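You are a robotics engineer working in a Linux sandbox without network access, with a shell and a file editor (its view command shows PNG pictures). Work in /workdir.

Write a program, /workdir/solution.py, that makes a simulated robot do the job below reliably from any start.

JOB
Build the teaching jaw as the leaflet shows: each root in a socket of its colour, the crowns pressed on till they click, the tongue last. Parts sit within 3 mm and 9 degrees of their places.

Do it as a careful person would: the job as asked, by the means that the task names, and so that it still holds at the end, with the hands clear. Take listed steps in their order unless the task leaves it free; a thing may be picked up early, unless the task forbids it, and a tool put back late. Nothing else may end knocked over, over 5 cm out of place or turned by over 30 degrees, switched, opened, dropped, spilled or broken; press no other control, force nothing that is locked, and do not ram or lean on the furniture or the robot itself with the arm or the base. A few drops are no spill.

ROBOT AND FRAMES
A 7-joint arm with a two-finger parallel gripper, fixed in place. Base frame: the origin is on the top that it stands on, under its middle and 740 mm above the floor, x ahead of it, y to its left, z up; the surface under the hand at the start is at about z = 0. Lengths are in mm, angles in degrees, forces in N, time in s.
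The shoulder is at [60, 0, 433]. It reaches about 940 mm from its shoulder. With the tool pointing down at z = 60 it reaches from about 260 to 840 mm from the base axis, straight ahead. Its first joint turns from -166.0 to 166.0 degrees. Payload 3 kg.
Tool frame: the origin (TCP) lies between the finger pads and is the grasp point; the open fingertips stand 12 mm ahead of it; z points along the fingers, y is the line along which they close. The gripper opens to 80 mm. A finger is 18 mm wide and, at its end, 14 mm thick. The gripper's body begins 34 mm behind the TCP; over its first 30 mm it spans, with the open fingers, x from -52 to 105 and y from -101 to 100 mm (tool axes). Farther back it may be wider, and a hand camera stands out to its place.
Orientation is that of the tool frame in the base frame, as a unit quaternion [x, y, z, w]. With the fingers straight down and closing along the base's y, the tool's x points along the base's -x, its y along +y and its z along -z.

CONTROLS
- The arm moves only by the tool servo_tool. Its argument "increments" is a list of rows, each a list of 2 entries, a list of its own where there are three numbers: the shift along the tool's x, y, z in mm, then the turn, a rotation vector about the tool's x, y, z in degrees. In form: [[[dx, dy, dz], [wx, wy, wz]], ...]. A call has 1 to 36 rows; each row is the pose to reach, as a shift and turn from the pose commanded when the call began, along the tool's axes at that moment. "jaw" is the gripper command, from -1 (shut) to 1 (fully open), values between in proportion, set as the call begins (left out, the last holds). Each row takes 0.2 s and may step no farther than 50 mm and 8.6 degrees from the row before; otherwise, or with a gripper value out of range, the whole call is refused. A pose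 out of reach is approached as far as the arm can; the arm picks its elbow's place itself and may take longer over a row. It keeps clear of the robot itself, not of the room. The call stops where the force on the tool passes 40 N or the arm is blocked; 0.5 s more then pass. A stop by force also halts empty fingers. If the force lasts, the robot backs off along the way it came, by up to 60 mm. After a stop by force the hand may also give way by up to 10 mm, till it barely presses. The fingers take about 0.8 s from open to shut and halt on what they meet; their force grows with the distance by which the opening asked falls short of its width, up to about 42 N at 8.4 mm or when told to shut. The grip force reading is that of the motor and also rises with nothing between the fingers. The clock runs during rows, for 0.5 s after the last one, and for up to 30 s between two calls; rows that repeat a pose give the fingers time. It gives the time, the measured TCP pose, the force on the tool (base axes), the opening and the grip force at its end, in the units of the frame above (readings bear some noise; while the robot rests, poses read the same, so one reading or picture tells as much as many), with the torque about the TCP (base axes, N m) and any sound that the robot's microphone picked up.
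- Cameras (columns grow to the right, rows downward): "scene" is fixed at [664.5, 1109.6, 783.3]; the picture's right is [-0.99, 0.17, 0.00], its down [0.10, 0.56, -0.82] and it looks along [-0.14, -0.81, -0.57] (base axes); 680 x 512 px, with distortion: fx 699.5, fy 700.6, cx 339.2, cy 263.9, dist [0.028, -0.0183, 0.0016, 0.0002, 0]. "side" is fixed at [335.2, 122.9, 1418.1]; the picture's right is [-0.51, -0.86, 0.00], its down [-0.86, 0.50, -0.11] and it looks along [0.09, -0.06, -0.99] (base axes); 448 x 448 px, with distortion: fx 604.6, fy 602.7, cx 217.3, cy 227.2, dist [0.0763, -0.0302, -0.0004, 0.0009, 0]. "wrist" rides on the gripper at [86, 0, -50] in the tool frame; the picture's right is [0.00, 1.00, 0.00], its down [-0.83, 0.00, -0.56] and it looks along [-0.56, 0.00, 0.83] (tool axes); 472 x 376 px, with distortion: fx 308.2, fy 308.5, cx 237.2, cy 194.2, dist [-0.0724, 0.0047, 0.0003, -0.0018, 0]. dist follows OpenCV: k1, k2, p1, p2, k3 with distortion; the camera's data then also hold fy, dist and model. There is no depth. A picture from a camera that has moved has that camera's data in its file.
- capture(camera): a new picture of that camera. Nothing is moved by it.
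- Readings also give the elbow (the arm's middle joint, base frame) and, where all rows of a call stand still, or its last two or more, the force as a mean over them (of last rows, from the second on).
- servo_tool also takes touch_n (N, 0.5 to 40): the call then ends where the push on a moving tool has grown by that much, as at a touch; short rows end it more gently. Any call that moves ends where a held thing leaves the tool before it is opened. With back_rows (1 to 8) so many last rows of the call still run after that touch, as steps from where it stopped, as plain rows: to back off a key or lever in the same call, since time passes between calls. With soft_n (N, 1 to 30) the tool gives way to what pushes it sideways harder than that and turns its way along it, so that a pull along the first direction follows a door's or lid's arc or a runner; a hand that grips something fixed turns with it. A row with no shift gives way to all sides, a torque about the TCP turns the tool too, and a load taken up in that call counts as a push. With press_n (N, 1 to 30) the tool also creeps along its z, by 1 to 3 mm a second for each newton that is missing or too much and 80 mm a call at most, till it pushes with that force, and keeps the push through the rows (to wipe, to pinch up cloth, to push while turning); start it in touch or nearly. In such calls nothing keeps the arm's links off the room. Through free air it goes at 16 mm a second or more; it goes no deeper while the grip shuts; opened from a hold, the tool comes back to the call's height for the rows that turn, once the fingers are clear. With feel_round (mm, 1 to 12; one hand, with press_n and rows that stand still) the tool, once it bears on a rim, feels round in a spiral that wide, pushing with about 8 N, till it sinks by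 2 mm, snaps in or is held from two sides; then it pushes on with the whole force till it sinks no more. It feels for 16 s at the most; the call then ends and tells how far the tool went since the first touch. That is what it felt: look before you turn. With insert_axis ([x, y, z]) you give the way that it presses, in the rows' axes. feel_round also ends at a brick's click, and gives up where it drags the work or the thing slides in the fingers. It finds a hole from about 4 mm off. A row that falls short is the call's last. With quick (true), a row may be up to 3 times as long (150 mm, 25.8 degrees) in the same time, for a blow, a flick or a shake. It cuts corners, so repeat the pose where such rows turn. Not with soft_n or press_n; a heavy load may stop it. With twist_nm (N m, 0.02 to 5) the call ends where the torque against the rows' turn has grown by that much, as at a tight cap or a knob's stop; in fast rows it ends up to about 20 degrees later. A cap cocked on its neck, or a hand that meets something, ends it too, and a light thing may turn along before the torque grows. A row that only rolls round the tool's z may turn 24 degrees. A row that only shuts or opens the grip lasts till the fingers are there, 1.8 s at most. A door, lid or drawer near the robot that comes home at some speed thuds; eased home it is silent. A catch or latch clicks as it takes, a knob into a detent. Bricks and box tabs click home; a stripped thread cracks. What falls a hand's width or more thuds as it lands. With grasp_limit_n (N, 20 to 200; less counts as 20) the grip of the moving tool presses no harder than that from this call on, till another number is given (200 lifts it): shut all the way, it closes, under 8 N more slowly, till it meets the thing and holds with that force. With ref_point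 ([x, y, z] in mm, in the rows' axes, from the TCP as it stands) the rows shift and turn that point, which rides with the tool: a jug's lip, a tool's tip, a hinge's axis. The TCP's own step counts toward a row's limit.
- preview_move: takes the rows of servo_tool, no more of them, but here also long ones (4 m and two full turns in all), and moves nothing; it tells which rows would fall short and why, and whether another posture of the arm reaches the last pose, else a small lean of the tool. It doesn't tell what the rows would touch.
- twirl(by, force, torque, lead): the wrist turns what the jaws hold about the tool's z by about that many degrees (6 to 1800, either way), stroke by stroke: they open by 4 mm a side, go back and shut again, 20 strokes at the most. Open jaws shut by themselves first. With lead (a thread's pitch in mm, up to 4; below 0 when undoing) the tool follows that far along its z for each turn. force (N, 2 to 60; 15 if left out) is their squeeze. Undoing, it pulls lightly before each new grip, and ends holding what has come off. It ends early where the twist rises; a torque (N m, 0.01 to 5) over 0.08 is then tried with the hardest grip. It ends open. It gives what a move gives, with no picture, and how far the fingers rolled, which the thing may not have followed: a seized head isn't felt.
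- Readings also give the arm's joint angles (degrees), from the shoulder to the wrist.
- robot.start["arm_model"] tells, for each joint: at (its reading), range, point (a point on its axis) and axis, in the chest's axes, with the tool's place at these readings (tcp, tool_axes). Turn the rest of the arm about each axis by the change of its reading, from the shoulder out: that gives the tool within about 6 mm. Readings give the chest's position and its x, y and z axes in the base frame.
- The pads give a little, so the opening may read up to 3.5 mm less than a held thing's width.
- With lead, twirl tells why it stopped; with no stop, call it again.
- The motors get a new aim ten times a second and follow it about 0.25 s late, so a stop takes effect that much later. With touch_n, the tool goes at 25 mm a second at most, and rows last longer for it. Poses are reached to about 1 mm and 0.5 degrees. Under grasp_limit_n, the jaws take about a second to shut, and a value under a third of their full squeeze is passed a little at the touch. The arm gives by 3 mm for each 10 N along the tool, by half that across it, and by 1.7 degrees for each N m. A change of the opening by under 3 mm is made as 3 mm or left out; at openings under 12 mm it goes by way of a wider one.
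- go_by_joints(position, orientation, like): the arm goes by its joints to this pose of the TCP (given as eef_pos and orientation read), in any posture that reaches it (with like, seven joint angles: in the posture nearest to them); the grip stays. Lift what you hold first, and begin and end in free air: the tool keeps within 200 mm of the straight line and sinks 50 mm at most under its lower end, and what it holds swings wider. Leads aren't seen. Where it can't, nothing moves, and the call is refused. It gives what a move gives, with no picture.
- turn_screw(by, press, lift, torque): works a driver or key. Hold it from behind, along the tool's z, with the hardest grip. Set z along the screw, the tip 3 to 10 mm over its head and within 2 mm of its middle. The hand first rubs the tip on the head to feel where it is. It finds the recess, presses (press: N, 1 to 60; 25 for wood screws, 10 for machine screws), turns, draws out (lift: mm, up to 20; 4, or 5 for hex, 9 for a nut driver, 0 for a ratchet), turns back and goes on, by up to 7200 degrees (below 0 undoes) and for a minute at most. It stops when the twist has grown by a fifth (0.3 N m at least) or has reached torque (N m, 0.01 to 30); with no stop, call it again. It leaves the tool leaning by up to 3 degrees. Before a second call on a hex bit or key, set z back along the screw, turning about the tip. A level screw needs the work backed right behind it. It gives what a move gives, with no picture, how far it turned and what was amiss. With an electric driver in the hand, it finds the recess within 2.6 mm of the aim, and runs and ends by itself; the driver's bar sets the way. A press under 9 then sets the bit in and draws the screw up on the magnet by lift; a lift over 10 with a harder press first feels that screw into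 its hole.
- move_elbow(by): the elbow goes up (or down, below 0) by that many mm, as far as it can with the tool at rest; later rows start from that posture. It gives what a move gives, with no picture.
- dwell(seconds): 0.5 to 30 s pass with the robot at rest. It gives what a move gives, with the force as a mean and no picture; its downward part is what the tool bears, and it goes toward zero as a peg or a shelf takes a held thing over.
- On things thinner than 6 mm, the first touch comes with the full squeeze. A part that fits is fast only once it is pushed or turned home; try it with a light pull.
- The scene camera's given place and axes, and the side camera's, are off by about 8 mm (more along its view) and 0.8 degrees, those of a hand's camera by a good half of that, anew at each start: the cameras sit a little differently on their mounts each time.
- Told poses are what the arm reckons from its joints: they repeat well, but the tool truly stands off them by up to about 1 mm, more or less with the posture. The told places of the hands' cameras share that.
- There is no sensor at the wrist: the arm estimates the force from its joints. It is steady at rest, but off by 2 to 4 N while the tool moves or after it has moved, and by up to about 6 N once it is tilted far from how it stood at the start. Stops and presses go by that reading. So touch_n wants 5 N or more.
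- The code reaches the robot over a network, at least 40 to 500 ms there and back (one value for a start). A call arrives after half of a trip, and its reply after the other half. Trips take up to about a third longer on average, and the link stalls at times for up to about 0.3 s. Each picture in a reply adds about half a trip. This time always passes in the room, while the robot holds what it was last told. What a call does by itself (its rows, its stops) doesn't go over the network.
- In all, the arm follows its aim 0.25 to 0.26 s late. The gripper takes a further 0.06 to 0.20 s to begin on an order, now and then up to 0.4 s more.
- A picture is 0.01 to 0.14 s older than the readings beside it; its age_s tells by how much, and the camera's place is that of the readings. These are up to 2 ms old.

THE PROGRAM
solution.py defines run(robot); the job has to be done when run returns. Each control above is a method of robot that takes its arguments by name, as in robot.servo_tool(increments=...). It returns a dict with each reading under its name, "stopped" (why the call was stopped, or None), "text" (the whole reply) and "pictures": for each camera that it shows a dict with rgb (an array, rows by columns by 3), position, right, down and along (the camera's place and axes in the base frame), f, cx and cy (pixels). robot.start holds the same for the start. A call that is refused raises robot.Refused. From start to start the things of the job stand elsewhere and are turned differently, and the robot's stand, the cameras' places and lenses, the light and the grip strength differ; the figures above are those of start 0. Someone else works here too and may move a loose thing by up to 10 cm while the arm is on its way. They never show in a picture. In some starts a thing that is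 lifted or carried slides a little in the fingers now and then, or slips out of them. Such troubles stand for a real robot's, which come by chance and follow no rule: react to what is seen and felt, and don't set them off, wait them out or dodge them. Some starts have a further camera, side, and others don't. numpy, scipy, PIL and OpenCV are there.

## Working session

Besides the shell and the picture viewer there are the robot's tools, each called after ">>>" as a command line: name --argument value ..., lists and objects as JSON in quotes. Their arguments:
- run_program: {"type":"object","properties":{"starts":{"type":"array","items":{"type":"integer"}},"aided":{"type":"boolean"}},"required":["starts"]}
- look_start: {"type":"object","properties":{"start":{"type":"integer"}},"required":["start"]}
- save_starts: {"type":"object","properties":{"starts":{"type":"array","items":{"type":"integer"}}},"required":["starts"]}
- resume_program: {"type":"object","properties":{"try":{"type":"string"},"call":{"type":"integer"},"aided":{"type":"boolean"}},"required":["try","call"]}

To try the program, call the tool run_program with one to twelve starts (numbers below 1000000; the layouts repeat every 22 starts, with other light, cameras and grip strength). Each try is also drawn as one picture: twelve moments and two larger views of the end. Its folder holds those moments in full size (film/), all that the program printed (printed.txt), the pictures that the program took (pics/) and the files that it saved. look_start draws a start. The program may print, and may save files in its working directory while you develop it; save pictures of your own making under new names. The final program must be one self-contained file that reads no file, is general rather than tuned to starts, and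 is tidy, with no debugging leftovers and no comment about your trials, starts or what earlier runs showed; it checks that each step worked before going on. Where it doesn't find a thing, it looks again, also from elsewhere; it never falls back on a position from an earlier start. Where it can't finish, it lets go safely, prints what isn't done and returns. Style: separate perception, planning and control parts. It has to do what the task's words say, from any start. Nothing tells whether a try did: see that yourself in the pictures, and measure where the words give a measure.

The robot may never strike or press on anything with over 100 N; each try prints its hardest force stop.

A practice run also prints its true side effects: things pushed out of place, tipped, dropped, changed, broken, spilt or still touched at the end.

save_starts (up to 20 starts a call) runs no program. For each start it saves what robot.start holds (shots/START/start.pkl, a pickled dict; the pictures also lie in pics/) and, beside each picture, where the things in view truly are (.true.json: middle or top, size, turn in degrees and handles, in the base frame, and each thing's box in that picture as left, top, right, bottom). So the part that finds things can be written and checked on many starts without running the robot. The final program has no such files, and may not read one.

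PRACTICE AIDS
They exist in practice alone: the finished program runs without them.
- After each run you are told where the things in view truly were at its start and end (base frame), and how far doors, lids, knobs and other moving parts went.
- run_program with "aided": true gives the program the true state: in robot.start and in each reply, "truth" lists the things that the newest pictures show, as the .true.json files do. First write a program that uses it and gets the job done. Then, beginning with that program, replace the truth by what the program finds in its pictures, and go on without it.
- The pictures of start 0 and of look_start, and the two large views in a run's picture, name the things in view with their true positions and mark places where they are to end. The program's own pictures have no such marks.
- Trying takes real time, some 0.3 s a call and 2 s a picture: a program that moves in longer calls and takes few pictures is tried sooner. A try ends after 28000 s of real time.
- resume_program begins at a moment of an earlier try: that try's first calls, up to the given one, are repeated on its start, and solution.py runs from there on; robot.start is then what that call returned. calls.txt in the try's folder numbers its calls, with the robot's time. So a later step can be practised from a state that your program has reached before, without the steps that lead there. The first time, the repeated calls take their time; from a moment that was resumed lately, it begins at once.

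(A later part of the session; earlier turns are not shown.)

```bash
cd /workdir && cat src/20_view.py src/21_fit.py
```

```text
# ======================================================================================
# Perception: pictures
# ======================================================================================

CAMERA_PITCH = 34.18
CAMERA_MOUNT = pose((86, 0, -50), (0, -CAMERA_PITCH, 0)) @ pose(turn=(0, 0, 90))
FINGER_ROW = 265

# Tones are log brightness, redness and blueness, balanced so that the table has TABLE_TONE. A colour runs from a pale
# to a full (redness, blueness), within a tolerance, and between two brightnesses.
TABLE_TONE = np.array([4.55, -0.26, -0.10], np.float32)
PALETTE = {"table": ((-0.27, -0.03), (-0.24, -0.18), 0.06, (0, 9)),
           "paper": ((-0.01, 0.01), (0.09, -0.05), 0.06, (3.9, 9)),
           "grey": ((-0.01, 0.01), (0.09, -0.01), 0.04, (4.1, 9)),
           "white": ((-0.03, 0.02), (0.05, -0.05), 0.04, (4.7, 9)),
           "metal": ((-0.08, 0.02), (0.01, -0.01), 0.05, (3.7, 5.2)),
           "black": ((-0.16, -0.07), (0.02, -0.02), 0.06, (0, 3.9)),
           "ivory": ((-0.01, -0.10), (0.18, -0.17), 0.045, (4.2, 9)),
           "gold": ((0.10, -0.40), (0.30, -1.20), 0.12, (0, 9)),
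           "olive": ((-0.15, -0.40), (0.15, -1.00), 0.14, (0, 4.6)),
           "yellow": ((0.07, -0.42), (0.20, -1.30), 0.08, (0, 9)),
           "orange": ((0.28, -0.30), (0.68, -0.90), 0.08, (0, 9)),
           "red": ((0.40, -0.12), (1.15, -0.17), 0.06, (0, 9)),
           "pink": ((0.35, 0.03), (0.80, 0.09), 0.055, (0, 9)),
           "purple": ((0.06, 0.24), (0.42, 0.70), 0.08, (0, 9)),
           "blue": ((-0.25, 0.20), (-0.70, 0.55), 0.09, (0, 9)),
           "navy": ((-0.20, 0.42), (-1.00, 0.62), 0.11, (0, 9)),
           "green": ((-0.48, -0.31), (-0.82, -0.52), 0.08, (0, 9))}


def likeness(tones, colour):
    """How well balanced tones match a colour, from 0 to 1."""
    pale, full, tolerance, (darkest, brightest) = PALETTE[colour]
    run = np.subtract(full, pale, dtype=np.float32)
    offset = tones[..., 1:] - np.float32(pale)
    offset -= (offset @ run / (run @ run)).clip(0, 1)[..., None] * run
    beyond = tones[..., 0] - tones[..., 0].clip(darkest, brightest)
    return np.exp(-((offset[..., 0] ** 2 + offset[..., 1] ** 2) / tolerance ** 2 + (beyond / 0.15) ** 2) / 2)


class Camera:
    """A camera's lens, and what has been measured of how its told place is off."""

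    def __init__(self, picture):
        self.K = np.array([[picture["f"], 0, picture["cx"]], [0, picture.get("fy", picture["f"]), picture["cy"]],
                           [0, 0, 1.0]])
        self.size = picture["rgb"].shape[1::-1]
        distortion = np.array(picture.get("dist", np.zeros(5)), float)
        self.maps = cv2.initUndistortRectifyMap(self.K, distortion, None, self.K, self.size, cv2.CV_32FC1)
        self.correction = np.eye(4)
        self.offsets = []
        self.cast = np.zeros(3, np.float32)

    def balance(self, views):
        """Measures the colour cast on the table, which fills most of the views."""
        tones = np.vstack([view.raw[::4, ::4].reshape(-1, 3) for view in views])
        for reach in (0.16, 0.1, 0.08):
            table = np.linalg.norm((tones - self.cast - TABLE_TONE)[:, 1:], axis=1) < reach
            if table.mean() > 0.02:
                self.cast = np.median(tones[table], 0) - TABLE_TONE


class View:
    """An undistorted picture as log brightness, redness and blueness, and the place it was taken from."""

    def __init__(self, camera, picture, tool=None, gap=None):
        self.camera, self.gap = camera, gap
        self.told = pose(picture["position"])
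        axes = np.transpose([picture["right"], picture["down"], picture["along"]])
        self.told[:3, :3] = Rotation.from_matrix(axes).as_matrix()
        if tool is not None:
            camera.offsets.append(tool[:3, 3] - self.tool[:3, 3])
            self.told = shifted(self.told, np.mean(camera.offsets[-30:], 0))
        rgb = cv2.remap(picture["rgb"].astype(np.float32), *camera.maps, cv2.INTER_CUBIC,
                        borderMode=cv2.BORDER_REPLICATE)
        red, green, blue = cv2.split(np.log(cv2.GaussianBlur(rgb.clip(0), (0, 0), 0.5) + 12))
        self.raw = np.dstack([(red + green + blue) / 3, red - green, blue - green])
        self.settle()

    def settle(self):
        """Takes up the camera's correction, and masks the fingers."""
        self.pose = self.told @ self.camera.correction
        self.usable = np.pad(np.ones(np.subtract(self.raw.shape[:2], 4), np.uint8), 2)
        if self.gap is not None:
            finger = np.vstack([block([-10, 10], [-1, 16], [13, -10]), block([-12, 12], [0, 30], [-25])])
            for side in (-1, 1):
                self.paint(self.usable, place(self.tool, (finger + (0, self.gap / 2, 0)) * (1, side, 1)), 0)

    @property
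    def tool(self):
        return self.told @ inverse(CAMERA_MOUNT)

    @property
    def eye(self):
        return self.pose[:3, 3]

    def project(self, points):
        rays = place(inverse(self.pose), points) @ self.camera.K.T
        return rays[..., :2] / np.maximum(rays[..., 2:], 1e-3)

    def tones(self, pixels):
        return sample(self.raw, pixels) - self.camera.cast

    def paint(self, image, corners, value):
        """Fills the silhouette of a convex body."""
        hull = cv2.convexHull(np.clip(self.project(corners) * 16, -1e6, 1e6).astype(np.int32))
        cv2.fillConvexPoly(image, hull, value, shift=4)

    def cover(self, image, thing, value):
        for piece in thing.shape.pieces:
            self.paint(image, place(thing.pose, piece), value)

    def sees(self, points):
        return sample(self.usable, self.project(points)) > 0

    def faces(self, thing):
        corners = thing.shape.corners
        return self.sees(place(thing.pose, corners[::len(corners) // 24 + 1])).mean() > 0.3


def sample(image, pixels):
    """The image's values at these pixels, and zero outside it."""
    count = pixels.size // 2
    width = min(max(count, 1), 4096)
    rows = np.zeros((-(-max(count, 1) // width) * width, 2), np.float32)
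    rows[:count] = pixels.reshape(-1, 2).clip(-9, 9999)
    values = cv2.remap(image, rows.reshape(-1, width, 2), None, cv2.INTER_LINEAR)
    return values.reshape(len(rows), -1)[:count].reshape(pixels.shape[:-1] + image.shape[2:])


def blocked(eyes, points, T, bounds):
    """Which lines of sight pass through one of the convex pieces with these bounds at pose T."""
    eyes, points = place(inverse(T), eyes), place(inverse(T), points)
    slope = ((points - eyes) @ FACETS.T)[..., None, :] + 1e-9
    crossing = (bounds - (eyes @ FACETS.T)[..., None, :]) / slope
    enter = np.where(slope < 0, crossing, 0).max(-1)
    leave = np.where(slope > 0, crossing, 0.997).min(-1)
    return (enter < np.minimum(leave, 0.997)).any(-1)


def hidden(eye, points, things):
    """Which points lie behind or inside one of the things."""
    result = np.zeros(len(points), bool)
    sight = unit(points - eye)
    for thing in things:
        near = np.linalg.norm(np.cross(sight, thing.middle - eye), axis=1) < thing.shape.radius
        if near.any():
            result[near] |= blocked(eye, points[near], thing.pose, thing.shape.bounds)
    return result


# ======================================================================================
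# Perception: fitting a shape's outline to the edges in several views
# ======================================================================================

UPRIGHT = (30, 30, 0.01, 0.01, 0.01, 60)
FREE = (30, 30, 30, 60, 60, 60)


def outline(view, thing, others, step):
    """Visible points of the thing's outline, their outward normals in the picture and their pieces' numbers."""
    shape = thing.shape
    bodies = np.split(place(thing.pose, shape.corners), np.cumsum([len(piece) for piece in shape.pieces])[:-1])
    points, normals, numbers, hulls = [], [], [], []
    for number, corners in enumerate(bodies):
        pixels = view.project(corners).clip(-3000, 3000)
        hull = cv2.convexHull(pixels.astype(np.float32), returnPoints=False)[:, 0]
        after = np.append(hull[1:], hull[0])
        sides = pixels[after] - pixels[hull]
        lengths = np.hypot(*sides.T) + 1e-9
        outward = sides[:, ::-1] * (1, -1) / lengths[:, None]
        ends = np.cumsum(lengths)
        along = np.arange(step / 2, ends[-1], step)
        side = np.searchsorted(ends, along)
        share = ((ends[side] - along) / lengths[side])[:, None]
        points.append(share * corners[hull[side]] + (1 - share) * corners[after[side]])
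        normals.append(outward[side])
        numbers.append(np.full(len(side), number))
        hulls.append((outward, (outward * pixels[hull]).sum(1)))
    points, normals, numbers = np.vstack(points), np.vstack(normals), np.concatenate(numbers)
    colours = np.array(shape.colours)
    shown = view.sees(points) & (colours[numbers] != "mirror")
    points, normals, numbers = points[shown], normals[shown], numbers[shown]
    beside = view.project(points) + 0.7 * normals
    covered = np.zeros(len(points), bool)
    for number, (outward, offsets) in enumerate(hulls):
        inside = ((beside @ outward.T - offsets).max(1) < 0.3) & (numbers != number) & ~covered
        unlike = inside & (colours[numbers] != colours[number])
        if unlike.any():
            inside[unlike] = blocked(view.eye, points[unlike], thing.pose, shape.bounds[number:number + 1])
        covered |= inside
    covered[~covered] = hidden(view.eye, points[~covered], others)
    return points[~covered], normals[~covered], numbers[~covered]


def edges(view, pixels, normals, colours, spread):
    """For each outline point: how far out the likeliest edge lies (pixels), and how clear it is (0 to 1)."""
    reach = int(2 * max(2, 2.5 * spread)) + 5
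    offsets = np.arange(-reach, reach + 1) / 2
    profiles = view.tones(pixels[:, None] + offsets[:, None] * normals[:, None])
    slopes = ndimage.gaussian_filter1d(profiles, 1.3, axis=1, order=1, mode="nearest")
    slope = np.linalg.norm(slopes * (2, 3.5, 3.5), axis=2)
    clear = slope / (slope + 0.1)
    rating = clear ** 2 * np.exp(-(offsets / spread) ** 2 / 4.5)
    rating[:, 1:-1] *= (slope[:, 1:-1] >= slope[:, :-2]) & (slope[:, 1:-1] > slope[:, 2:])
    rating = rating[:, 3:-3]
    for colour in set(colours):
        rows = colours == colour
        like = likeness(profiles[rows], colour)
        rating[rows] *= (0.25 + like[:, :-6]) * (1.25 - like[:, 6:])
    rows, best = np.arange(len(pixels)), rating.argmax(1) + 3
    before, at, after = (slope[rows, best + k] for k in (-1, 0, 1))
    fine = np.clip((before - after) / (2 * (before - 2 * at + after) - 1e-9), -0.5, 0.5)
    return offsets[best] + fine / 2, clear[rows, best] * (rating.max(1) > 0)


@dataclass
class Fit:
    thing: Thing
    support: float = 0.0
    paint: float = 0.0
    count: int = 0

    @property
    def score(self):
        return self.support * self.paint


def fit(thing, views, spreads, slack=UPRIGHT, others=(), axes=np.eye(3), calibrate=False):
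    """Moves the thing till its outline lies on the edges in the views.

    The spreads say, round by round, how many mm off it may still be. The slack says how freely it shifts along and
    turns about the axes. Every view may be off by a little, as the arm's readings are; with calibrate, the place of
    the camera on its mount is found as well.
    """
    thing = Thing(thing.shape, thing.pose)
    views = [view for view in views if view.faces(thing)]
    if not views:
        return Fit(thing)
    mount = np.array([4, 4, 8, 0.6, 0.6, 0.6]) * (1 if calibrate else 1e-4)
    give = np.concatenate([slack, mount, np.full(3 * len(views), 0.35)])
    state = np.zeros(len(give))
    for spread in spreads:
        rows, misses, weights, tolerances, paints = [], [], [], [], []
        for k, view in enumerate(views):
            columns = slice(12 + 3 * k, 15 + 3 * k)
            eye, turned, f = view.eye, view.pose[:3, :3], view.camera.K[0, 0]
            scale = f / np.linalg.norm(thing.middle - eye)
            seen = Thing(thing.shape, shifted(thing.pose, state[columns]))
            points, normals, numbers = outline(view, seen, others, max(2.0, thing.shape.radius * scale / 25))
            if len(points) < 6:
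                continue
            pixels, colours = view.project(points), np.array(thing.shape.colours)[numbers]
            miss, clear = edges(view, pixels, normals, colours, max(0.8, spread * scale))
            local = (points - eye) @ turned
            pull = np.c_[normals, -(normals * local[:, :2]).sum(1) / local[:, 2]] * f / local[:, 2:]
            row = np.zeros((len(points), len(give)))
            row[:, columns] = pull @ turned.T
            row[:, :3] = row[:, columns] @ axes
            row[:, 3:6] = np.radians(np.cross(points - thing.middle, row[:, columns])) @ axes
            row[:, 6:12] = -np.c_[pull, np.radians(np.cross(local, pull))]
            rows.append(row), misses.append(miss), weights.append(clear)
            tolerances.append(np.full(len(miss), max(0.8, spread * scale)))
            inner = view.tones(pixels - normals * max(1.6, 1.2 * scale))
            paints += [(colour, likeness(inner[colours == colour], colour)) for colour in set(colours)]
        if not rows:
            return Fit(thing)
        J, miss, clear, tolerance = np.vstack(rows), *map(np.concatenate, (misses, weights, tolerances))
        step = np.zeros(len(give))
        for _ in range(4):
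            weighted = J.T * (clear ** 2 / (1 + ((miss - J @ step) / (0.6 * tolerance)) ** 2) / tolerance)
            step = np.linalg.solve(weighted @ J + np.diag(give ** -2), weighted @ miss - state / give ** 2)
        state += step
        about = pose(thing.middle)
        thing.pose = about @ pose(axes @ step[:3], axes @ step[3:6]) @ inverse(about) @ thing.pose
        if calibrate:
            views[0].camera.correction = views[0].camera.correction @ pose(step[6:9], step[9:12])
            for view in views:
                view.settle()
    support = np.mean(clear * np.exp(-((miss - J @ step) / (0.8 * tolerance)) ** 2))
    by_colour = [np.concatenate([like for its, like in paints if its == colour]) for colour in dict(paints)]
    paint = np.mean([(like.sum() + 1) / (len(like) + 2) for like in by_colour])
    return Fit(thing, support, paint, len(miss))
```

```bash
cd /workdir && cat src/22_find.py src/23_parts.py
```

```text
# ======================================================================================
# Perception: finding the jaw and the fixtures
# ======================================================================================

def level(height, cell):
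    """A level grid over all that the arm reaches."""
    return lattice(np.arange(-300, 1150, cell), np.arange(-900, 1000, cell), [height])[:, :, 0].astype(float)


def colour_map(views, points, colour, others=()):
    """How often the views show that colour at each point."""
    like = seen = 0
    for view in views:
        shown = view.usable.copy()
        for thing in others:
            view.cover(shown, thing, 0)
        pixels = view.project(points)
        weight = sample(shown, pixels)
        like, seen = like + weight * likeness(view.tones(pixels), colour), seen + weight
    return like / (seen + 0.3)


def best_overlay(evidence, ground, wanted, unwanted, yaws):
    """Slides and turns a template of wanted and unwanted points over a map; gives the best score and pose."""
    cell = ground[1, 0, 0] - ground[0, 0, 0]
    reach = int(np.linalg.norm(np.vstack([wanted, unwanted])[:, :2], axis=1).max() / cell) + 1
    best = (-np.inf, None)
    for yaw in yaws:
        kernel = np.zeros((2 * reach + 1,) * 2, np.float32)
        for points, sign in ((wanted, 1), (unwanted, -1)):
            cells = np.round(place(flat(0, 0, 0, yaw), points)[:, :2] / cell).astype(int) + reach
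            np.add.at(kernel, tuple(cells.T), sign / len(points))
        scores = sum(cv2.filter2D(values.astype(np.float32), -1, weights, borderType=cv2.BORDER_CONSTANT)
                     for values, weights in ((evidence, kernel.clip(0)), (evidence.clip(0), kernel.clip(max=0))))
        at = np.unravel_index(scores.argmax(), scores.shape)
        if scores[at] > best[0]:
            best = (scores[at], flat(*ground[at][:2], 0, yaw))
    return best


def spot_jaw(views):
    """Roughly where the jaw stands, from its pink arch, or None."""
    ground = level(30, 6)
    arch = [flat(x, y, 0, yaw) for x, y, yaw in ARCH]
    wanted = [place(spot, block([-7, 7], [-15, 15], [0])) for spot in arch] + [block([-12, 12], [-9, 11, 31, 51], [0])]
    unwanted = [place(spot, block([-7, 7], [-45], [0])) for spot in arch]
    unwanted += [block([-46, 46], [15, 35, 55, 75], [0]), block([-90, -30, 30, 90], [105], [0])]
    score, found = best_overlay(colour_map(views, ground, "pink"), ground, np.vstack(wanted), np.vstack(unwanted),
                                range(0, 360, 4))
    return Thing(JAW, found) if score > 0.25 else None


def fit_jaw(jaw, views, others=(), calibrate=False):
    """The jaw fitted by its outline and then by its sockets' rims."""
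    body = fit(jaw, views, [6, 4, 3, 2, 1.5], others=others, calibrate=calibrate)
    rims = fit(Thing(RIMS, body.thing.pose), views, [1.5, 1, 0.8, 0.6], others=others, calibrate=calibrate)
    return Fit(Thing(JAW, rims.thing.pose), body.support, body.paint, body.count)


def find_table(views):
    """The table's top, as far as it is seen, as a convex polygon."""
    ground = level(0, 10)
    green = ndimage.binary_opening(colour_map(views, ground, "table") > 0.35, np.ones((3, 3)))
    return Delaunay(ground[green][:, :2])


def find_fixture(shape, views, others, table):
    """A thing of one colour that stands on the table, found by its footprint, or None."""
    colour = shape.colours[0]
    ground = level(0 if shape is LEAFLET else shape.corners[:, 2].max(), 8)
    evidence = colour_map(views, ground, colour, others) * (table.find_simplex(ground[..., :2]) >= 0)
    evidence = ndimage.grey_closing(evidence, 7) - 0.5 * colour_map(views, ground, "table", others)
    inner, outer = (shape.middle + block(*[np.linspace(-half, half, 12) for half in shape.half[:2] + margin], [0])
                    for margin in (-6, 16))
    outer = outer[(np.abs(outer - shape.middle)[:, :2] > shape.half[:2] + 15).any(1)]
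    _, guess = best_overlay(evidence, ground, inner, outer, range(0, 180, 5))
    centre = pose(shape.middle)
    guesses = [guess @ centre @ flat(0, y, 0, yaw) @ inverse(centre) for y in (-20, 0, 20) for yaw in (0, 180)]
    best = max((fit(Thing(shape, T), views, [16, 12, 8, 5, 3, 2, 1.5], others=others) for T in guesses),
               key=lambda found: found.score)
    find_fixture.last = best
    return best.thing if best.score > 0.12 else None


# ======================================================================================
# Perception: finding the loose parts
# ======================================================================================

PART_COLOURS = sorted({colour for kind in KINDS for colour in kind.colours} - {"mirror"})
# The parts' colours that tell against a backdrop; against any other they tell nothing.
TELLING = {"table": set(PART_COLOURS) - {"black"},
           "grey": set(PART_COLOURS) - {"black", "metal", "white"},
           "pink": {"ivory"}}
CELL = 4


def cues(view, known):
    """For each pixel: how much it looks like a loose part, and how high the known thing behind it reaches."""
    tones = view.raw - view.camera.cast
    like = {colour: likeness(tones, colour) for colour in {*PART_COLOURS, *TELLING}}
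    backdrops = [*TELLING, None]
    backdrop, height = np.zeros(view.usable.shape, np.uint8), np.zeros(view.usable.shape, np.float32)
    for thing in known:
        for colour, piece in zip(thing.shape.colours, thing.shape.pieces):
            corners = place(thing.pose, piece)
            mask = np.zeros_like(backdrop)
            view.paint(mask, corners, backdrops.index(colour if colour in TELLING else None))
            backdrop = np.maximum(backdrop, mask)
            height = np.maximum(height, (mask > 0) * np.float32(corners[:, 2].max()))
    backdrop = cv2.dilate(backdrop, np.ones((3, 3)))
    odd = np.zeros_like(height)
    for number, (colour, telling) in enumerate(TELLING.items()):
        here = np.max([like[its] for its in telling], 0) * (1 - like[colour]) * (1 - like["table"])
        odd[backdrop == number] = here[backdrop == number]
    height[like["table"] > 0.6] = 0
    return np.dstack([odd * view.usable, np.where(view.usable, height, 1e4)])


class Evidence:
    """Cells above the table, with how well the views agree that a loose part fills them."""

    def __init__(self, views, known, table, low, high):
        self.views, self.maps = views, [cues(view, known) for view in views]
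        self.cells = lattice(*(np.arange(a, b, CELL, dtype=float) for a, b in zip(low, high)), np.arange(2, 68, CELL))
        inside = table.find_simplex(self.cells[:, :, 0, :2]) >= 0
        self.filled = np.zeros(self.cells.shape[:3], np.float32)
        coarse = self.agreement(self.cells[::2, ::2, ::2])
        likely = ndimage.maximum_filter(coarse, 3).repeat(2, 0).repeat(2, 1).repeat(2, 2) > 0.3
        likely = likely[tuple(map(slice, self.filled.shape))] & inside[..., None]
        self.filled[likely] = self.agreement(self.cells[likely])
        for thing in known:
            self.explain(thing, 1)

    def weights(self, points):
        """Yields each view with the points' pixels, how odd these look and how much they say."""
        for view, image in zip(self.views, self.maps):
            pixels = view.project(points)
            odd, height = np.moveaxis(sample(image, pixels), -1, 0)
            yield view, pixels, odd, np.where(points[..., 2] > height, sample(view.usable, pixels), odd)

    def agreement(self, points):
        votes = total = 0
        for _, _, odd, weight in self.weights(points):
            votes, total = votes + odd * weight, total + weight * (2 - odd)
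        return votes / (total + 1)

    def colours(self, points):
        """For each of the parts' colours, how often it shows at the points."""
        votes, total = np.zeros((len(PART_COLOURS), len(points))), 0.5
        for view, pixels, _, weight in self.weights(points):
            tones = view.tones(pixels)
            votes += [weight * likeness(tones, colour) for colour in PART_COLOURS]
            total = total + weight
        return dict(zip(PART_COLOURS, votes / total))

    def explain(self, thing, margin):
        filled = self.filled > 0.1
        self.filled[filled] *= depth(self.cells[filled], thing) > margin

    def clear(self, cells):
        self.filled[tuple(np.round((cells - self.cells[0, 0, 0]) / CELL).astype(int).T)] = 0

    def take_lump(self):
        """The cells and weights of the strongest lump that is left, or None."""
        strength = ndimage.uniform_filter(self.filled * (self.filled > 0.3), 3) * (self.filled > 0.3)
        peak = np.unravel_index(strength.argmax(), strength.shape)
        if strength[peak] < 0.12:
            return None
        box = tuple(slice(max(0, k - 25), k + 26) for k in peak)
        labels, _ = ndimage.label(self.filled[box] > 0.3, np.ones((3, 3, 3)))
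        lump = labels == labels[tuple(k - part.start for k, part in zip(peak, box))]
        return self.cells[box][lump], self.filled[box][lump]


def depth(points, thing):
    """How far outside the thing the points lie, below zero inside."""
    along = place(inverse(thing.pose), points) @ FACETS.T
    return np.min([(along - bounds).max(-1) for bounds in thing.shape.bounds], 0)


@functools.cache
def stuffing(kind):
    """Points that fill a kind's shape, by colour."""
    points = (kind.middle + block(*[np.arange(-half + 1, half, kind.radius / 7) for half in kind.half]))
    inside = np.array([(points @ FACETS.T < bounds).all(1) for bounds in kind.bounds])
    return {colour: points[inside[np.array(kind.colours) == colour].any(0)]
            for colour in set(kind.colours) - {"mirror"}}


def resting_height(spot, known):
    """Where a part's foot stands at this spot: in a tray's hole, on a tray or the jaw's plate, or on the table."""
    for thing in known:
        if thing.shape is TRAY:
            holes = place(thing.pose, TRAY_HOLES)
            misses = np.linalg.norm((holes - spot)[:, :2], axis=1)
            if misses.min() < 9:
                return holes[misses.argmin()]
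        if thing.shape in (TRAY, JAW) and depth(np.r_[spot[:2], 5], thing) < 0:
            return np.r_[spot[:2], thing.shape.pieces[0][:, 2].max()]
    return np.r_[spot[:2], 0]


TUMBLES = np.array([flat(0, 0, 0, heading) @ pose(turn=(0, tilt, 0)) @ flat(0, 0, 0, roll)
                    for tilt, count in ((25, 6), (55, 10), (88, 16), (180, 1))
                    for heading in np.arange(count) * 360 / count for roll in range(0, 360, 90)])


def guesses(cells, weights, evidence, known, kinds):
    """Likely kinds and poses for a lump: (upright ones, tumbled ones)."""
    low = cells.min(0) - 3 * CELL
    box = lattice(*(np.arange(a, b, CELL) for a, b in zip(low, cells.max(0) + 3.5 * CELL)))
    colours = {colour: share.reshape(box.shape[:3]) for colour, share in evidence.colours(box.reshape(-1, 3)).items()}
    centre = np.average(cells, 0, weights)
    for reach in (40, 25):
        nearness = np.exp(-(np.linalg.norm(cells - centre, axis=1) / reach) ** 2)
        centre = np.average(cells, 0, weights * nearness + 1e-9)

    def rate(kind, poses):
        shares = []
        for colour, points in stuffing(kind).items():
            at = (points @ poses[:, :3, :3].transpose(0, 2, 1) + poses[:, None, :3, 3] - low) / CELL
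            shares.append(ndimage.map_coordinates(colours[colour], np.moveaxis(at, -1, 0), order=1).mean(1))
        return np.prod(shares, 0) ** (1 / len(shares))

    upright, tumbled = [], []
    spots = [resting_height(centre + shift, known) for shift in block(*[np.arange(-12, 13, 4)] * 2, [0])]
    for kind in kinds:
        if min(colours[colour].max() for colour in stuffing(kind)) < 0.1:
            continue
        yaws = np.arange(0, 360 if kind.keyed else 180, 45)
        poses = np.array([pose(spot) for spot in spots]) @ np.array([flat(0, 0, 0, yaw) for yaw in yaws])[:, None]
        poses = poses.reshape(-1, 4, 4)
        rates = rate(kind, poses).reshape(len(yaws), -1)
        upright += [(rates.max(), Thing(kind, poses[k * len(spots) + row.argmax()])) for k, row in enumerate(rates)]
        poses = pose(centre) @ TUMBLES @ pose(-kind.middle)
        poses[:, 2, 3] -= np.minimum(0, (kind.corners @ poses[:, 2, :3].T + poses[:, 2, 3]).min(0))
        for step in (8, 4, 2):
            shifts = np.vstack([np.zeros(3), step * np.eye(3), -step * np.eye(3)])
            tries = np.repeat(poses[:, None], len(shifts), 1)
            tries[..., :3, 3] += shifts
            rates = rate(kind, tries.reshape(-1, 4, 4)).reshape(len(poses), -1)
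            best = np.argsort(-rates.max(1))[:step * 4]
            poses, rates = tries[best, rates[best].argmax(1)], rates[best].max(1)
        tumbled += [(value, Thing(kind, T)) for value, T in zip(rates, poses)]
    top = max((value for value, _ in upright + tumbled), default=0)
    return [[thing for value, thing in group if value > max(0.45 * top, 0.05)] for group in (upright, tumbled)]


def rests(thing, known):
    """Whether the thing touches the table or a known thing, and sinks into none but a tray or the jaw."""
    corners = place(thing.pose, thing.shape.corners)
    gaps = {other: depth(np.vstack([corners, thing.middle]), other).min() for other in known}
    if any(gap < -4 for other, gap in gaps.items() if other.shape not in (TRAY, JAW)):
        return False
    return corners[:, 2].min() > -4 and min([corners[:, 2].min(), *gaps.values()]) < 4


def identify(cells, weights, evidence, known, kinds):
    """The part that explains a lump best, or None."""
    def merit(found):
        covered = np.average(depth(cells, found.thing) < CELL, weights=weights)
        return found.score * (0.25 + covered) * found.count / (found.count + 20)

    centre = np.average(cells, 0, weights)
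    views = [view for view in evidence.views if view.sees(centre) and not hidden(view.eye, centre[None], known)[0]]
    views = sorted(views, key=lambda view: np.linalg.norm(view.eye - centre))[:7]
    near = [thing for thing in known if np.linalg.norm(thing.middle - centre) < thing.shape.radius + 200]
    results = []
    for things, slack, handicap in zip(guesses(cells, weights, evidence, known, kinds), (UPRIGHT, FREE), (1, 0.85)):
        rough = sorted((fit(thing, views, [3, 2], slack, near) for thing in things), key=merit)[-4:]
        fine = [fit(found.thing, views, [2, 1.5, 1, 1], slack, near) for found in rough]
        results += [(handicap * merit(found), found) for found in fine if rests(found.thing, near)]
    identify.last = results
    return max(results, key=lambda result: result[0])[1] if results else None


def find_parts(views, known, table, low, high, kinds=KINDS):
    """The loose parts within a rectangle of the table, as fits."""
    evidence = Evidence(views, known, table, low, high)
    parts = []
    while (lump := evidence.take_lump()) is not None:
        found = identify(*lump, evidence, known + [part.thing for part in parts], kinds)
        if found and found.score > 0.12 and (depth(lump[0], found.thing) < CELL).any():
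            found.last = identify.last
            parts.append(found)
            evidence.explain(found.thing, 10)
        else:
            evidence.clear(lump[0])
    return parts
```

```bash
cd /workdir && cat src/30_kin.py src/31_plan.py src/40_arm.py src/50_job.py
```

```text
# ======================================================================================
# Planning: kinematics
# ======================================================================================

class Kinematics:
    """Forward and inverse kinematics from the robot's own description, for batches of postures."""

    def __init__(self, start):
        model = start["arm_model"]
        chest = np.eye(4)
        chest[:3, :3] = np.transpose(start["chest axes"])
        chest[:3, 3] = start["chest position"]
        self.home = np.array(model["at"], float)
        self.low, self.high = np.transpose(model["range"])
        self.points = place(chest, model["point"])
        self.axes = unit(np.array(model["axis"]) @ chest[:3, :3].T)
        self.tool = np.eye(4)
        self.tool[:3, :3] = Rotation.from_matrix(chest[:3, :3] @ np.transpose(model["tool_axes"])).as_matrix()
        self.tool[:3, 3] = place(chest, model["tcp"])
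        self.shoulder = self.points[1]
        self.cross = np.array([np.cross(np.eye(3), axis) for axis in self.axes])

    def forward(self, q):
        """Tool poses, joint points and joint axes for postures q (n x 7)."""
        angle = np.radians(np.atleast_2d(q) - self.home)
        R, t = np.tile(np.eye(3), (len(angle), 1, 1)), np.zeros((len(angle), 3))
        points, axes = [], []
        for a, point, axis, K in zip(angle.T[:, :, None, None], self.points, self.axes, self.cross):
            points.append(R @ point + t)
            axes.append(R @ axis)
            R = R @ (np.eye(3) + np.sin(a) * K + (1 - np.cos(a)) * (K @ K))
            t = points[-1] - R @ point
        T = np.tile(np.eye(4), (len(angle), 1, 1))
        T[:, :3, :3], T[:, :3, 3] = R @ self.tool[:3, :3], R @ self.tool[:3, 3] + t
        return T, np.stack(points, 1), np.stack(axes, 1)

    def solve(self, targets, seeds, rounds=45):
        """Postures near the seeds that reach the targets, and which of them do."""
        low, high = self.low + 2, self.high - 2
        q = np.clip(seeds, low, high)
        for k in range(rounds + 1):
            T, points, axes = self.forward(q)
            turn = Rotation.from_matrix(targets[:, :3, :3] @ T[:, :3, :3].transpose(0, 2, 1)).as_rotvec()
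            error = np.c_[targets[:, :3, 3] - T[:, :3, 3], 200 * turn]
            size = np.linalg.norm(error, axis=1)
            if k == rounds or size.max() < 0.05:
                break
            J = np.concatenate([np.cross(axes, T[:, None, :3, 3] - points), 200 * axes], 2)
            freedom = np.clip(np.minimum(q - low, high - q) / 12, 0.02, 1)[:, :, None]
            damping = (20 + 6 * size)[:, None, None] * np.eye(6)
            step = (freedom * J) @ np.linalg.solve(J.transpose(0, 2, 1) @ (freedom * J) + damping, error[..., None])
            step = np.degrees(step[..., 0])
            q = np.clip(q + step / np.maximum(1, np.abs(step).max(1, keepdims=True) / 15), low, high)
        return q, size < 0.6

    def postures(self, targets):
        """Several postures for each target (n x m x 7), elbow up or swung aside, and which are valid."""
        targets = np.asarray(targets)
        offset = targets[:, :3, 3] - self.shoulder
        azimuth = np.degrees(np.arctan2(offset[:, 1], offset[:, 0]))
        heading = np.degrees(np.arctan2(targets[:, 0, 1], targets[:, 1, 1]))
        stretch = np.clip((np.hypot(offset[:, 0], offset[:, 1]) - 300) / 500, 0, 1)
        middle = (self.low[6] + self.high[6]) / 2
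        seeds = []
        for swing, twist in ((0, 0), (35, 0), (-35, 0), (0, 70), (0, -70)):
            roll = middle + wrap(azimuth + heading + twist - middle)
            seeds.append(np.c_[azimuth - swing * 0.7, 15 + 45 * stretch, swing + 0 * roll, 155 - 85 * stretch,
                               twist + 0 * roll, 15 + 35 * stretch, roll])
        seeds = np.stack(seeds, 1)
        q, valid = self.solve(np.repeat(targets, seeds.shape[1], 0), seeds.reshape(-1, 7))
        return q.reshape(seeds.shape), valid.reshape(seeds.shape[:2])

    def strain(self, q):
        """How awkward postures are: near a joint's end, or with the elbow or forearm twisted."""
        room = np.minimum(q - self.low, self.high - q)
        return (np.clip(1 - room / 15, 0, 1) ** 2).sum(-1) + (np.abs(q[..., 2]) + 0.7 * np.abs(q[..., 4])) / 100



# ======================================================================================
# Planning: room, routes and viewpoints
# ======================================================================================

TRANSIT_ROOM = 18


def downward(position, heading, lean=0.0):
    """Tool pose with the fingers down; the camera looks along the heading, and a lean tips the fingers that way."""
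    return flat(*position, heading) @ pose(turn=(0, 180 - lean, 0))


def aimed(target, heading, pitch, distance):
    """Tool pose whose camera looks at the target from that distance, by pitch off the vertical."""
    return downward(target, heading, pitch - CAMERA_PITCH) @ pose(
        -CAMERA_MOUNT[:3, 3] - distance * CAMERA_MOUNT[:3, 2])


def carried(tools, balls):
    """The balls of the hand in the base frame, for each tool pose."""
    centres = balls[:, :3] @ tools[:, :3, :3].transpose(0, 2, 1) + tools[:, None, :3, 3]
    return np.dstack([centres, np.tile(balls[:, 3], (len(tools), 1))])


def room(balls, things, far=30):
    """Each ball's clearance from the table and the things; beyond far it isn't told."""
    centres, radii = balls[..., :3], balls[..., 3]
    gaps = np.minimum(centres[..., 2], radii + far)
    for thing in things:
        local = place(inverse(thing.pose), centres)
        near = (np.abs(local - thing.shape.middle) - thing.shape.half).max(-1) < gaps
        if near.any():
            along = local[near] @ FACETS.T
            gaps[near] = np.min([gaps[near]] + [(along - bounds).max(1) for bounds in thing.shape.bounds], 0)
    return gaps - radii


class Planner:
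    def __init__(self, kinematics):
        self.kinematics = kinematics

    def links(self, q):
        """The forearm and wrist as balls, for each posture."""
        _, points, axes = self.kinematics.forward(q)
        elbow, wrist = points[:, 3], points[:, 5]
        centres = [elbow + share * (wrist - elbow) for share in (0, 0.3, 0.55, 0.8)]
        centres += [wrist + side * axes[:, 5] for side in (-60, 0, 60)]
        return np.dstack([np.stack(centres, 1), np.tile([80, 70, 70, 75, 62, 62, 62], (len(elbow), 1))])

    def reach(self, tools, things, near):
        """For each tool pose, its best posture and that posture's cost, infinite where there is none."""
        q, valid = self.kinematics.postures(tools)
        valid[valid] = room(self.links(q[valid]), things).min(1, initial=99) > 8
        cost = np.where(valid, self.kinematics.strain(q) + np.abs(q - near).max(2) / 250, np.inf)
        return q[np.arange(len(q)), cost.argmin(1)], cost.min(1)

    def routes(self, start, goal, hand, things):
        """Yields lists of postures through which the arm can swing from start to goal, the simplest first."""
        def clearance(q):
            tools = self.kinematics.forward(q)[0]
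            return room(np.hstack([carried(tools, hand), self.links(q)]), things).min(1), tools[:, :3, 3]

        @functools.cache
        def free(a, b):
            turn = np.abs(stops[b] - stops[a]).max()
            share = np.linspace(0, 1, int(turn / 2) + 6)[:, None]
            gaps, path = clearance(stops[a] + share * (stops[b] - stops[a]))
            stray = np.linalg.norm(path - path[0] - share * (path[-1] - path[0]), axis=1).max()
            sink = min(path[0, 2], path[-1, 2]) - path[:, 2].min()
            gone, left = (np.linalg.norm(path - end, axis=1) for end in path[[0, -1]])
            needed = np.minimum(gaps[0] - 1 + 0.15 * gone, gaps[-1] - 1 + 0.15 * left).clip(max=TRANSIT_ROOM)
            return (gaps >= needed).all() and stray < 180 and sink < 40

        stops = [start, goal]
        if free(0, 1):
            yield [goal]
        stops += list(self.waypoints(start, goal))
        vias = 2 + np.flatnonzero(clearance(np.array(stops[2:]))[0] > TRANSIT_ROOM)
        for count in (1, 2):
            chains = [(0, *chain, 1) for chain in itertools.permutations(vias, count)]
            chains.sort(key=lambda chain: np.abs(np.diff([stops[k] for k in chain], axis=0)).sum())
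            for chain in chains:
                if all(free(*leg) for leg in zip(chain, chain[1:])):
                    yield [stops[k] for k in chain[1:]]

    def waypoints(self, start, goal):
        """Postures above the start, the goal and the way between them, and tall postures facing either."""
        seeds = np.repeat(start + np.array([[0], [0.5], [1]]) * (goal - start), 3, 0)
        tools = self.kinematics.forward(seeds)[0]
        outward = tools[:, :2, 3] - self.kinematics.shoulder[:2]
        rise = np.tile([50, 120, 220], 3)
        radius = np.linalg.norm(outward, axis=1)
        tools[:, :2, 3] += unit(outward) * np.clip(radius.clip(380, 700) - radius, -rise / 2, rise / 2)[:, None]
        tools[:, 2, 3] += rise
        q, valid = self.kinematics.solve(tools, seeds)
        facing = np.degrees(np.arctan2(outward[:, 1], outward[:, 0]))
        tall = [(facing[k], -8, 0, 138, 0, 50, seeds[k, 6]) for k in (0, 3, 6)]
        return np.vstack([q[valid], tall])

    def viewpoints(self, tools, spots, count, views, things, occluders, camera, start):
        """Yields (tool, posture) for the candidates that add the most new sight of the spots, best first."""
        def sight(cameras):
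            rays = (spots - cameras[:, None, :3, 3])
            local = rays @ cameras[:, :3, :3]
            pixels = (local @ camera.K.T)[..., :2] / local[..., 2:].clip(1)
            framed = ((pixels > 25) & (pixels < (camera.size[0] - 25, FINGER_ROW))).all(2) & (local[..., 2] > 1)
            for k in np.flatnonzero(framed.any(1)):
                framed[k, framed[k]] = ~hidden(cameras[k, :3, 3], spots[framed[k]], occluders)
            return unit(rays), framed * np.minimum(1, sharp / np.linalg.norm(rays, axis=2)) ** 1.5

        tools = tools[room(carried(tools, hand_balls(80)), things).min(1) > TRANSIT_ROOM]
        if not len(tools):
            return
        q, cost = self.reach(tools, things, start)
        tools, q = tools[np.isfinite(cost)], q[np.isfinite(cost)]
        if not len(tools):
            return
        sharp = 1.2 * (tools @ CAMERA_MOUNT)[:, 2, 3].min()
        directions, worth = sight(np.array([*(tools @ CAMERA_MOUNT), *(view.pose for view in views)]))
        chosen = list(range(len(tools), len(worth)))
        for _ in range(count):
            alike = np.exp((np.einsum("csk,psk->cps", directions[:len(tools)], directions[chosen]) - 1) / 0.25)
            gain = (worth[:len(tools)] / (0.5 + ((0.15 + alike) * worth[chosen]).sum(1)) ** 2).sum(1)
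            gain /= 1 + 0.5 * self.kinematics.strain(q) + np.abs(q - start).max(1) / 400
            gain[[k for k in chosen if k < len(tools)]] = 0
            if gain.max() <= 0:
                return
            chosen.append(gain.argmax())
            start = q[chosen[-1]]
            yield tools[chosen[-1]], start


# ======================================================================================
# Control
# ======================================================================================

class Setback(Exception):
    """A step didn't go as planned."""


class Arm:
    def __init__(self, robot):
        self.robot = robot
        self.cameras = {name: Camera(picture) for name, picture in robot.start["pictures"].items()}
        self.read(robot.start)

    def read(self, reply, target=None):
        """Takes in the readings. Rows count from the commanded pose, which lies between target and reading."""
        self.pose = pose(reply["eef_pos"])
        self.pose[:3, :3] = Rotation.from_quat(reply["orientation"]).as_matrix()
        self.joints, self.gap = np.array(reply["joint angles"]), reply["finger_gap"]
        self.reply = reply
        self.commanded = self.pose
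        if target is not None and not reply["stopped"] and np.all(np.less(difference(self.pose, target), (2, 1))):
            self.commanded = between(self.pose, target, 0.6)

    def swing(self, target, posture):
        self.read(self.robot.go_by_joints(position=target[:3, 3].tolist(), like=np.asarray(posture).tolist(),
                                          orientation=Rotation.from_matrix(target[:3, :3]).as_quat().tolist()), target)

    def rows(self, target, speed, hold=1):
        distance, angle = difference(self.commanded, target)
        count = int(min(35 - hold, max(distance / (0.2 * speed), angle / 6)) + 1)
        steps = [inverse(self.commanded) @ between(self.commanded, target, min(1, k / count))
                 for k in range(1, count + hold + 1)]
        return [[step[:3, 3].tolist(), turn_of(step).tolist()] for step in steps]

    def move(self, target, speed=120, hold=1, **options):
        """Goes along a straight line and tells whether it got there."""
        self.read(self.robot.servo_tool(increments=self.rows(target, speed, hold), **options), target)
        return difference(self.pose, target)[0] < 3

    def look(self, name="wrist"):
        picture = self.robot.capture(camera=name)["pictures"][name]
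        return View(self.cameras[name], picture, *((self.pose, self.gap) if name == "wrist" else ()))


# ======================================================================================
# The job
# ======================================================================================

UNSEEN = Shape("unseen things", [(None, block([170, 1300], [-1000, 1100], [0, 270])),
                                 (None, block([-300, 1300], [240, 1100], [0, 270])),
                                 (None, block([-300, 1300], [-1000, -150], [0, 270]))])


class Job:
    def __init__(self, robot):
        self.arm = Arm(robot)
        self.planner = Planner(Kinematics(robot.start))
        self.things = [Thing(STAND, np.eye(4)), Thing(UNSEEN, np.eye(4))]
        self.views = []

    def travel(self, tool, posture):
        arm = self.arm
        for _ in range(3):
            start = arm.joints
            for route in itertools.islice(self.planner.routes(start, posture, hand_balls(arm.gap), self.things), 6):
                try:
                    for stop in route[:-1]:
                        arm.swing(self.planner.kinematics.forward(stop)[0][0], stop)
                    arm.swing(tool, posture)
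                    return True
                except arm.robot.Refused as e:
                    if arm.joints is not start:
                        break
            else:
                return False
        return False

    def tour(self, tools, spots, count, occluders):
        stops = list(self.planner.viewpoints(tools, spots, count, [], self.things, occluders,
                                             self.arm.cameras["wrist"], self.arm.joints))
        views = []
        while stops:
            tool, posture = stops.pop(np.argmin([np.abs(q - self.arm.joints).max() for _, q in stops]))
            if self.travel(tool, posture):
                views.append(self.arm.look())
        return views

    def survey(self, centre):
        spots = place(centre, block(np.arange(-500, 501, 50), np.arange(-320, 331, 50), [20]))
        spots = spots[(np.linalg.norm(spots[:, :2], axis=1) < 1000) & ~hidden(np.array([0, 0, 9e3]), spots, self.things[:1])]
        places = place(centre, block(np.arange(-520, 521, 130), np.arange(-390, 391, 130), [305]))
        tools = np.array([downward(at, heading) for at in places for heading in range(0, 360, 45)])
        return self.tour(tools, spots, 20, self.things[:1])


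def run(robot):
    job = Job(robot)
    scene = View(job.arm.cameras["scene"], robot.start["pictures"]["scene"])
    scene.camera.balance([scene])
    jaw = spot_jaw([scene])
    job.arm.move(shifted(job.arm.pose, (0, 0, max(0, 310 - job.arm.pose[2, 3]))))
    views = job.survey(jaw.pose)
    views[0].camera.balance(views)
    jaw = fit_jaw(spot_jaw(views), views, calibrate=True).thing
    for view in views:
        view.settle()
    table = find_table(views)
    known = [job.things[0], jaw]
    for shape in (LEAFLET, TRAY, TRAY, GLOVE_BOX, JAR):
        known.append(find_fixture(shape, views, known, table))
    job.things = known + [Thing(Shape("layer", [(None, block([-300, 1300], [-1000, 1100], [0, 60]))]), np.eye(4))]
    target = place(jaw.pose, (0, -10, 40))
    tools = np.array([aimed(target, heading, pitch, 225) for heading in range(0, 360, 30) for pitch in (12, 34, 50)])
    spots = place(jaw.pose, [(x, y, 45) for x, y, _ in ARCH])
    job.tour(tools, spots, 6, known[:1] + known[2:3])
```

```bash
cd /workdir && cat sv.py t_parts.py t_fix.py fake.py
```

```text
"""offline helpers for survey logs"""
import pickle, glob, sys, time
from prog import *
import prog, tl
np.set_printoptions(suppress=True, precision=2, linewidth=160)
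def load(path):
    L = pickle.load(open(path, 'rb'))
    for e in L['log']:
        e['pic']['rgb'] = cv2.imdecode(e['pic']['rgb'], cv2.IMREAD_COLOR)
    return L
def survey_log(s): return load(f'/workdir/runs/{"010" if s <= 10 else "011"}_start{s}/log.pkl')
def tool_of(e):
    T = pose(e['eef_pos']); T[:3, :3] = Rotation.from_quat(e['orientation']).as_matrix(); return T
def views_of(L):
    cam = Camera(L['start']['pictures']['wrist'])
    V = []
    for e in L['log']:
        if e['name'] != 'wrist': continue
        v = View(cam, e['pic'], tool_of(e), e['gap'])
        v.rgb = cv2.remap(e['pic']['rgb'], *cam.maps, cv2.INTER_CUBIC, borderMode=cv2.BORDER_REPLICATE)
        V.append(v)
    return V
def truths(L):
    T = {}
    for src in [L['start'].get('truth')] + [e['truth'] for e in L['log']]:
        if not src: continue
        for t in (src['things'] if isinstance(src, dict) else src):
            T.setdefault((t['name'], tuple(np.round(np.array(t['centre']) / 5))), t)
    return list(T.values())
def mosaic(imgs, cols):
    h = max(i.shape[0] for i in imgs); w = max(i.shape[1] for i in imgs)
    rows = -(-len(imgs) // cols); M = np.zeros((rows * h, cols * w, 3), np.uint8)
    for k, i in enumerate(imgs):
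        M[k // cols * h:k // cols * h + i.shape[0], k % cols * w:k % cols * w + i.shape[1]] = i
    return M
def save(name, rgb): cv2.imwrite('/workdir/v/' + name + '.png', np.ascontiguousarray(rgb[..., ::-1]))
def overlay(v, things, zoom=3, centre=None, size=None, others=(), step=1.5, gain=1.0, col=(0,255,255)):
    img = (v.rgb.astype(np.float32) * gain).clip(0, 255).astype(np.uint8)
    if centre is None: x0 = y0 = 0; w, h = img.shape[1::-1]
    else:
        c = v.project(np.asarray(centre, float)); w = h = size
        x0, y0 = int(c[0] - w / 2), int(c[1] - h / 2)
    M = np.array([[zoom, 0, -x0 * zoom + (zoom - 1) / 2], [0, zoom, -y0 * zoom + (zoom - 1) / 2]], float)
    out = cv2.warpAffine(img, M, (int(w * zoom), int(h * zoom)), flags=cv2.INTER_CUBIC)
    for t in things:
        if not v.faces(t): continue
        p, n, k = outline(v, t, others, step)
        for q in v.project(p) @ M[:, :2].T + M[:, 2]:
            x, y = int(round(q[0])), int(round(q[1]))
            if 0 <= x < out.shape[1] and 0 <= y < out.shape[0]: out[y, x] = col
    return out
def old_views(run, he, names=None):
    S = [s for s in pickle.load(open(f'/workdir/runs/{run}/shots.pkl', 'rb')) if names is None or s['name'] in names]
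    cam = Camera(S[0]['pic']); cam.correction = pose(he[:3], he[3:]); V = []
    for s in S:
        v = View(cam, s['pic'], None, s['gap']); v.name = s['name']
        v.rgb = cv2.remap(s['pic']['rgb'], *cam.maps, cv2.INTER_CUBIC, borderMode=cv2.BORDER_REPLICATE); V.append(v)
    return V
HE0, HE16 = [4.04,4.56,-5.1,.34,-.16,.58], [2.71,-2.39,-1.7,.06,.21,.37]
J0, J16 = flat(425.77,57.65,0,-134.56), flat(290.38,289.52,0,-89.86)
SH={s.name:s for s in (STAND,JAW,LEAFLET,TRAY,GLOVE_BOX,JAR,*KINDS)}
def scene_of(s):
    L=survey_log(s); V=views_of(L); V[0].camera.balance(V); fx,c=pickle.load(open('/workdir/fix.pkl','rb'))[s]; V[0].camera.correction=c
    for v in V: v.settle()
    return L,V,[Thing(SH[n],T) for n,T in fx]
from sv import *
import collections
K={'model '+k.name:k for k in KINDS}
for s in map(int,sys.argv[1:]):
    L,V,fx=scene_of(s); t0=time.time(); table=find_table(V); J=fx[1].pose
    c=place(J,block([-520,520],[-350,350],[0]))
    P=find_parts(V,fx,table,c.min(0)[:2],c.max(0)[:2]); dt=time.time()-t0
    T=[t for t in truths(L) if t['name'] in K]; used=set(); bad=[]; errs=[]
    for p in P:
        d=[np.linalg.norm(p.thing.middle-t['centre']) for t in T]; k=int(np.argmin(d)); t=T[k]; kind=p.thing.shape
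        info=f'{kind.name}@{p.thing.middle.round()} tilt{tilt_of(p.thing.pose):.0f} sup{p.support:.2f} p{p.paint:.2f} n{p.count}'
        if d[k]<15:
            used.add(k); e=wrap(yaw_of(p.thing.pose)-t['yaw'],360 if kind.keyed else 180)
            if K[t['name']] is not kind or d[k]>3.5 or abs(tilt_of(p.thing.pose)-t['tilt'])>8 or abs(e)>12: bad.append(f'  BAD {info} true {t["name"]} d{d[k]:.1f} yawerr{e:.0f} tilt{t["tilt"]}')
            errs.append((d[k],abs(e),p.score))
        elif kind not in (WISDOM,TONGUE,WHITE_CROWN,STEEL_CROWN,GOLD_CROWN) or tilt_of(p.thing.pose)>5 or p.score<.2 or sum(q.thing.shape is kind for q in P)>len(kind.seats): bad.append('  EXTRA '+info)
    bad+=[f'  MISS {t["name"]} {t["centre"]} tilt{t["tilt"]}' for k,t in enumerate(T) if k not in used]
    cnt=collections.Counter(p.thing.shape for p in P)
    print(s,f'{dt:.0f}s',len(P),'med',np.median(errs,0),'minscore',round(min(e[2] for e in errs),2),{k.name:cnt[k] for k in KINDS if cnt[k]!=len(k.seats)}); [print(b) for b in bad]; sys.stdout.flush()
    pickle.dump([(p.thing.shape.name,p.thing.pose,p.support,p.paint) for p in P],open(f'v/parts{s}.pkl','wb'))
from sv import *
W=pickle.load(open('world0.pkl','rb')); out={}
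for s in range(22):
    L=survey_log(s); V=views_of(L); V[0].camera.balance(V); t0=time.time()
    sp=L['start']['pictures']['scene']; sv_=View(Camera(sp),sp); sv_.camera.balance([sv_]); j0=spot_jaw([sv_])
    st=Thing(STAND,np.eye(4))
    r=fit_jaw(spot_jaw(V),V,calibrate=True); jaw=r.thing
    for v in V: v.settle()
    table=find_table(V); fx=[st,jaw]; msg=f'{s} scene {difference(j0.pose,jaw.pose)[0]:.0f} jaw {r.support:.2f} {r.paint:.2f}'
    for sh in (LEAFLET,TRAY,TRAY,GLOVE_BOX,JAR):
        t=find_fixture(sh,V,fx,table); b=find_fixture.last; R=inverse(jaw.pose)@b.thing.pose
        msg+=f' |{sh.name[:4]} {R[0,3]:.0f},{R[1,3]:.0f},{wrap(yaw_of(R),360 if sh is LEAFLET else 180):.0f} {b.support:.2f} {b.paint:.1f}'
        if t: fx.append(t)
    print(msg,round(time.time()-t0,1)); out[s]=([(t.shape.name,t.pose) for t in fx],V[0].camera.correction)
pickle.dump(out,open('fix.pkl','wb'))
from prog import *
import tl
class Fake:
    class Refused(Exception): pass
    def __init__(s,n):
        s.start=tl.start(n); s.K=Kinematics(s.start); s.o=dict(s.start); s.n=0
    def go_by_joints(s,position,orientation,like):
        s.n+=1; s.o=dict(s.o,eef_pos=position,orientation=orientation); s.o['joint angles']=like; return s.o
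    def servo_tool(s,increments,**k):
        T=pose(s.o['eef_pos']); T[:3,:3]=Rotation.from_quat(s.o['orientation']).as_matrix(); T=T@pose(*increments[-1])
        q,ok=s.K.solve(T[None],np.array([s.o['joint angles']],float))
        s.o=dict(s.o,eef_pos=T[:3,3],orientation=Rotation.from_matrix(T[:3,:3]).as_quat()); s.o['joint angles']=q[0]; return s.o
    def capture(s,camera): return dict(pictures=s.start['pictures'])
if __name__=='__main__':
    import time
    t=time.time(); f=Fake(0); run(f); print(f.n,time.time()-t)
```

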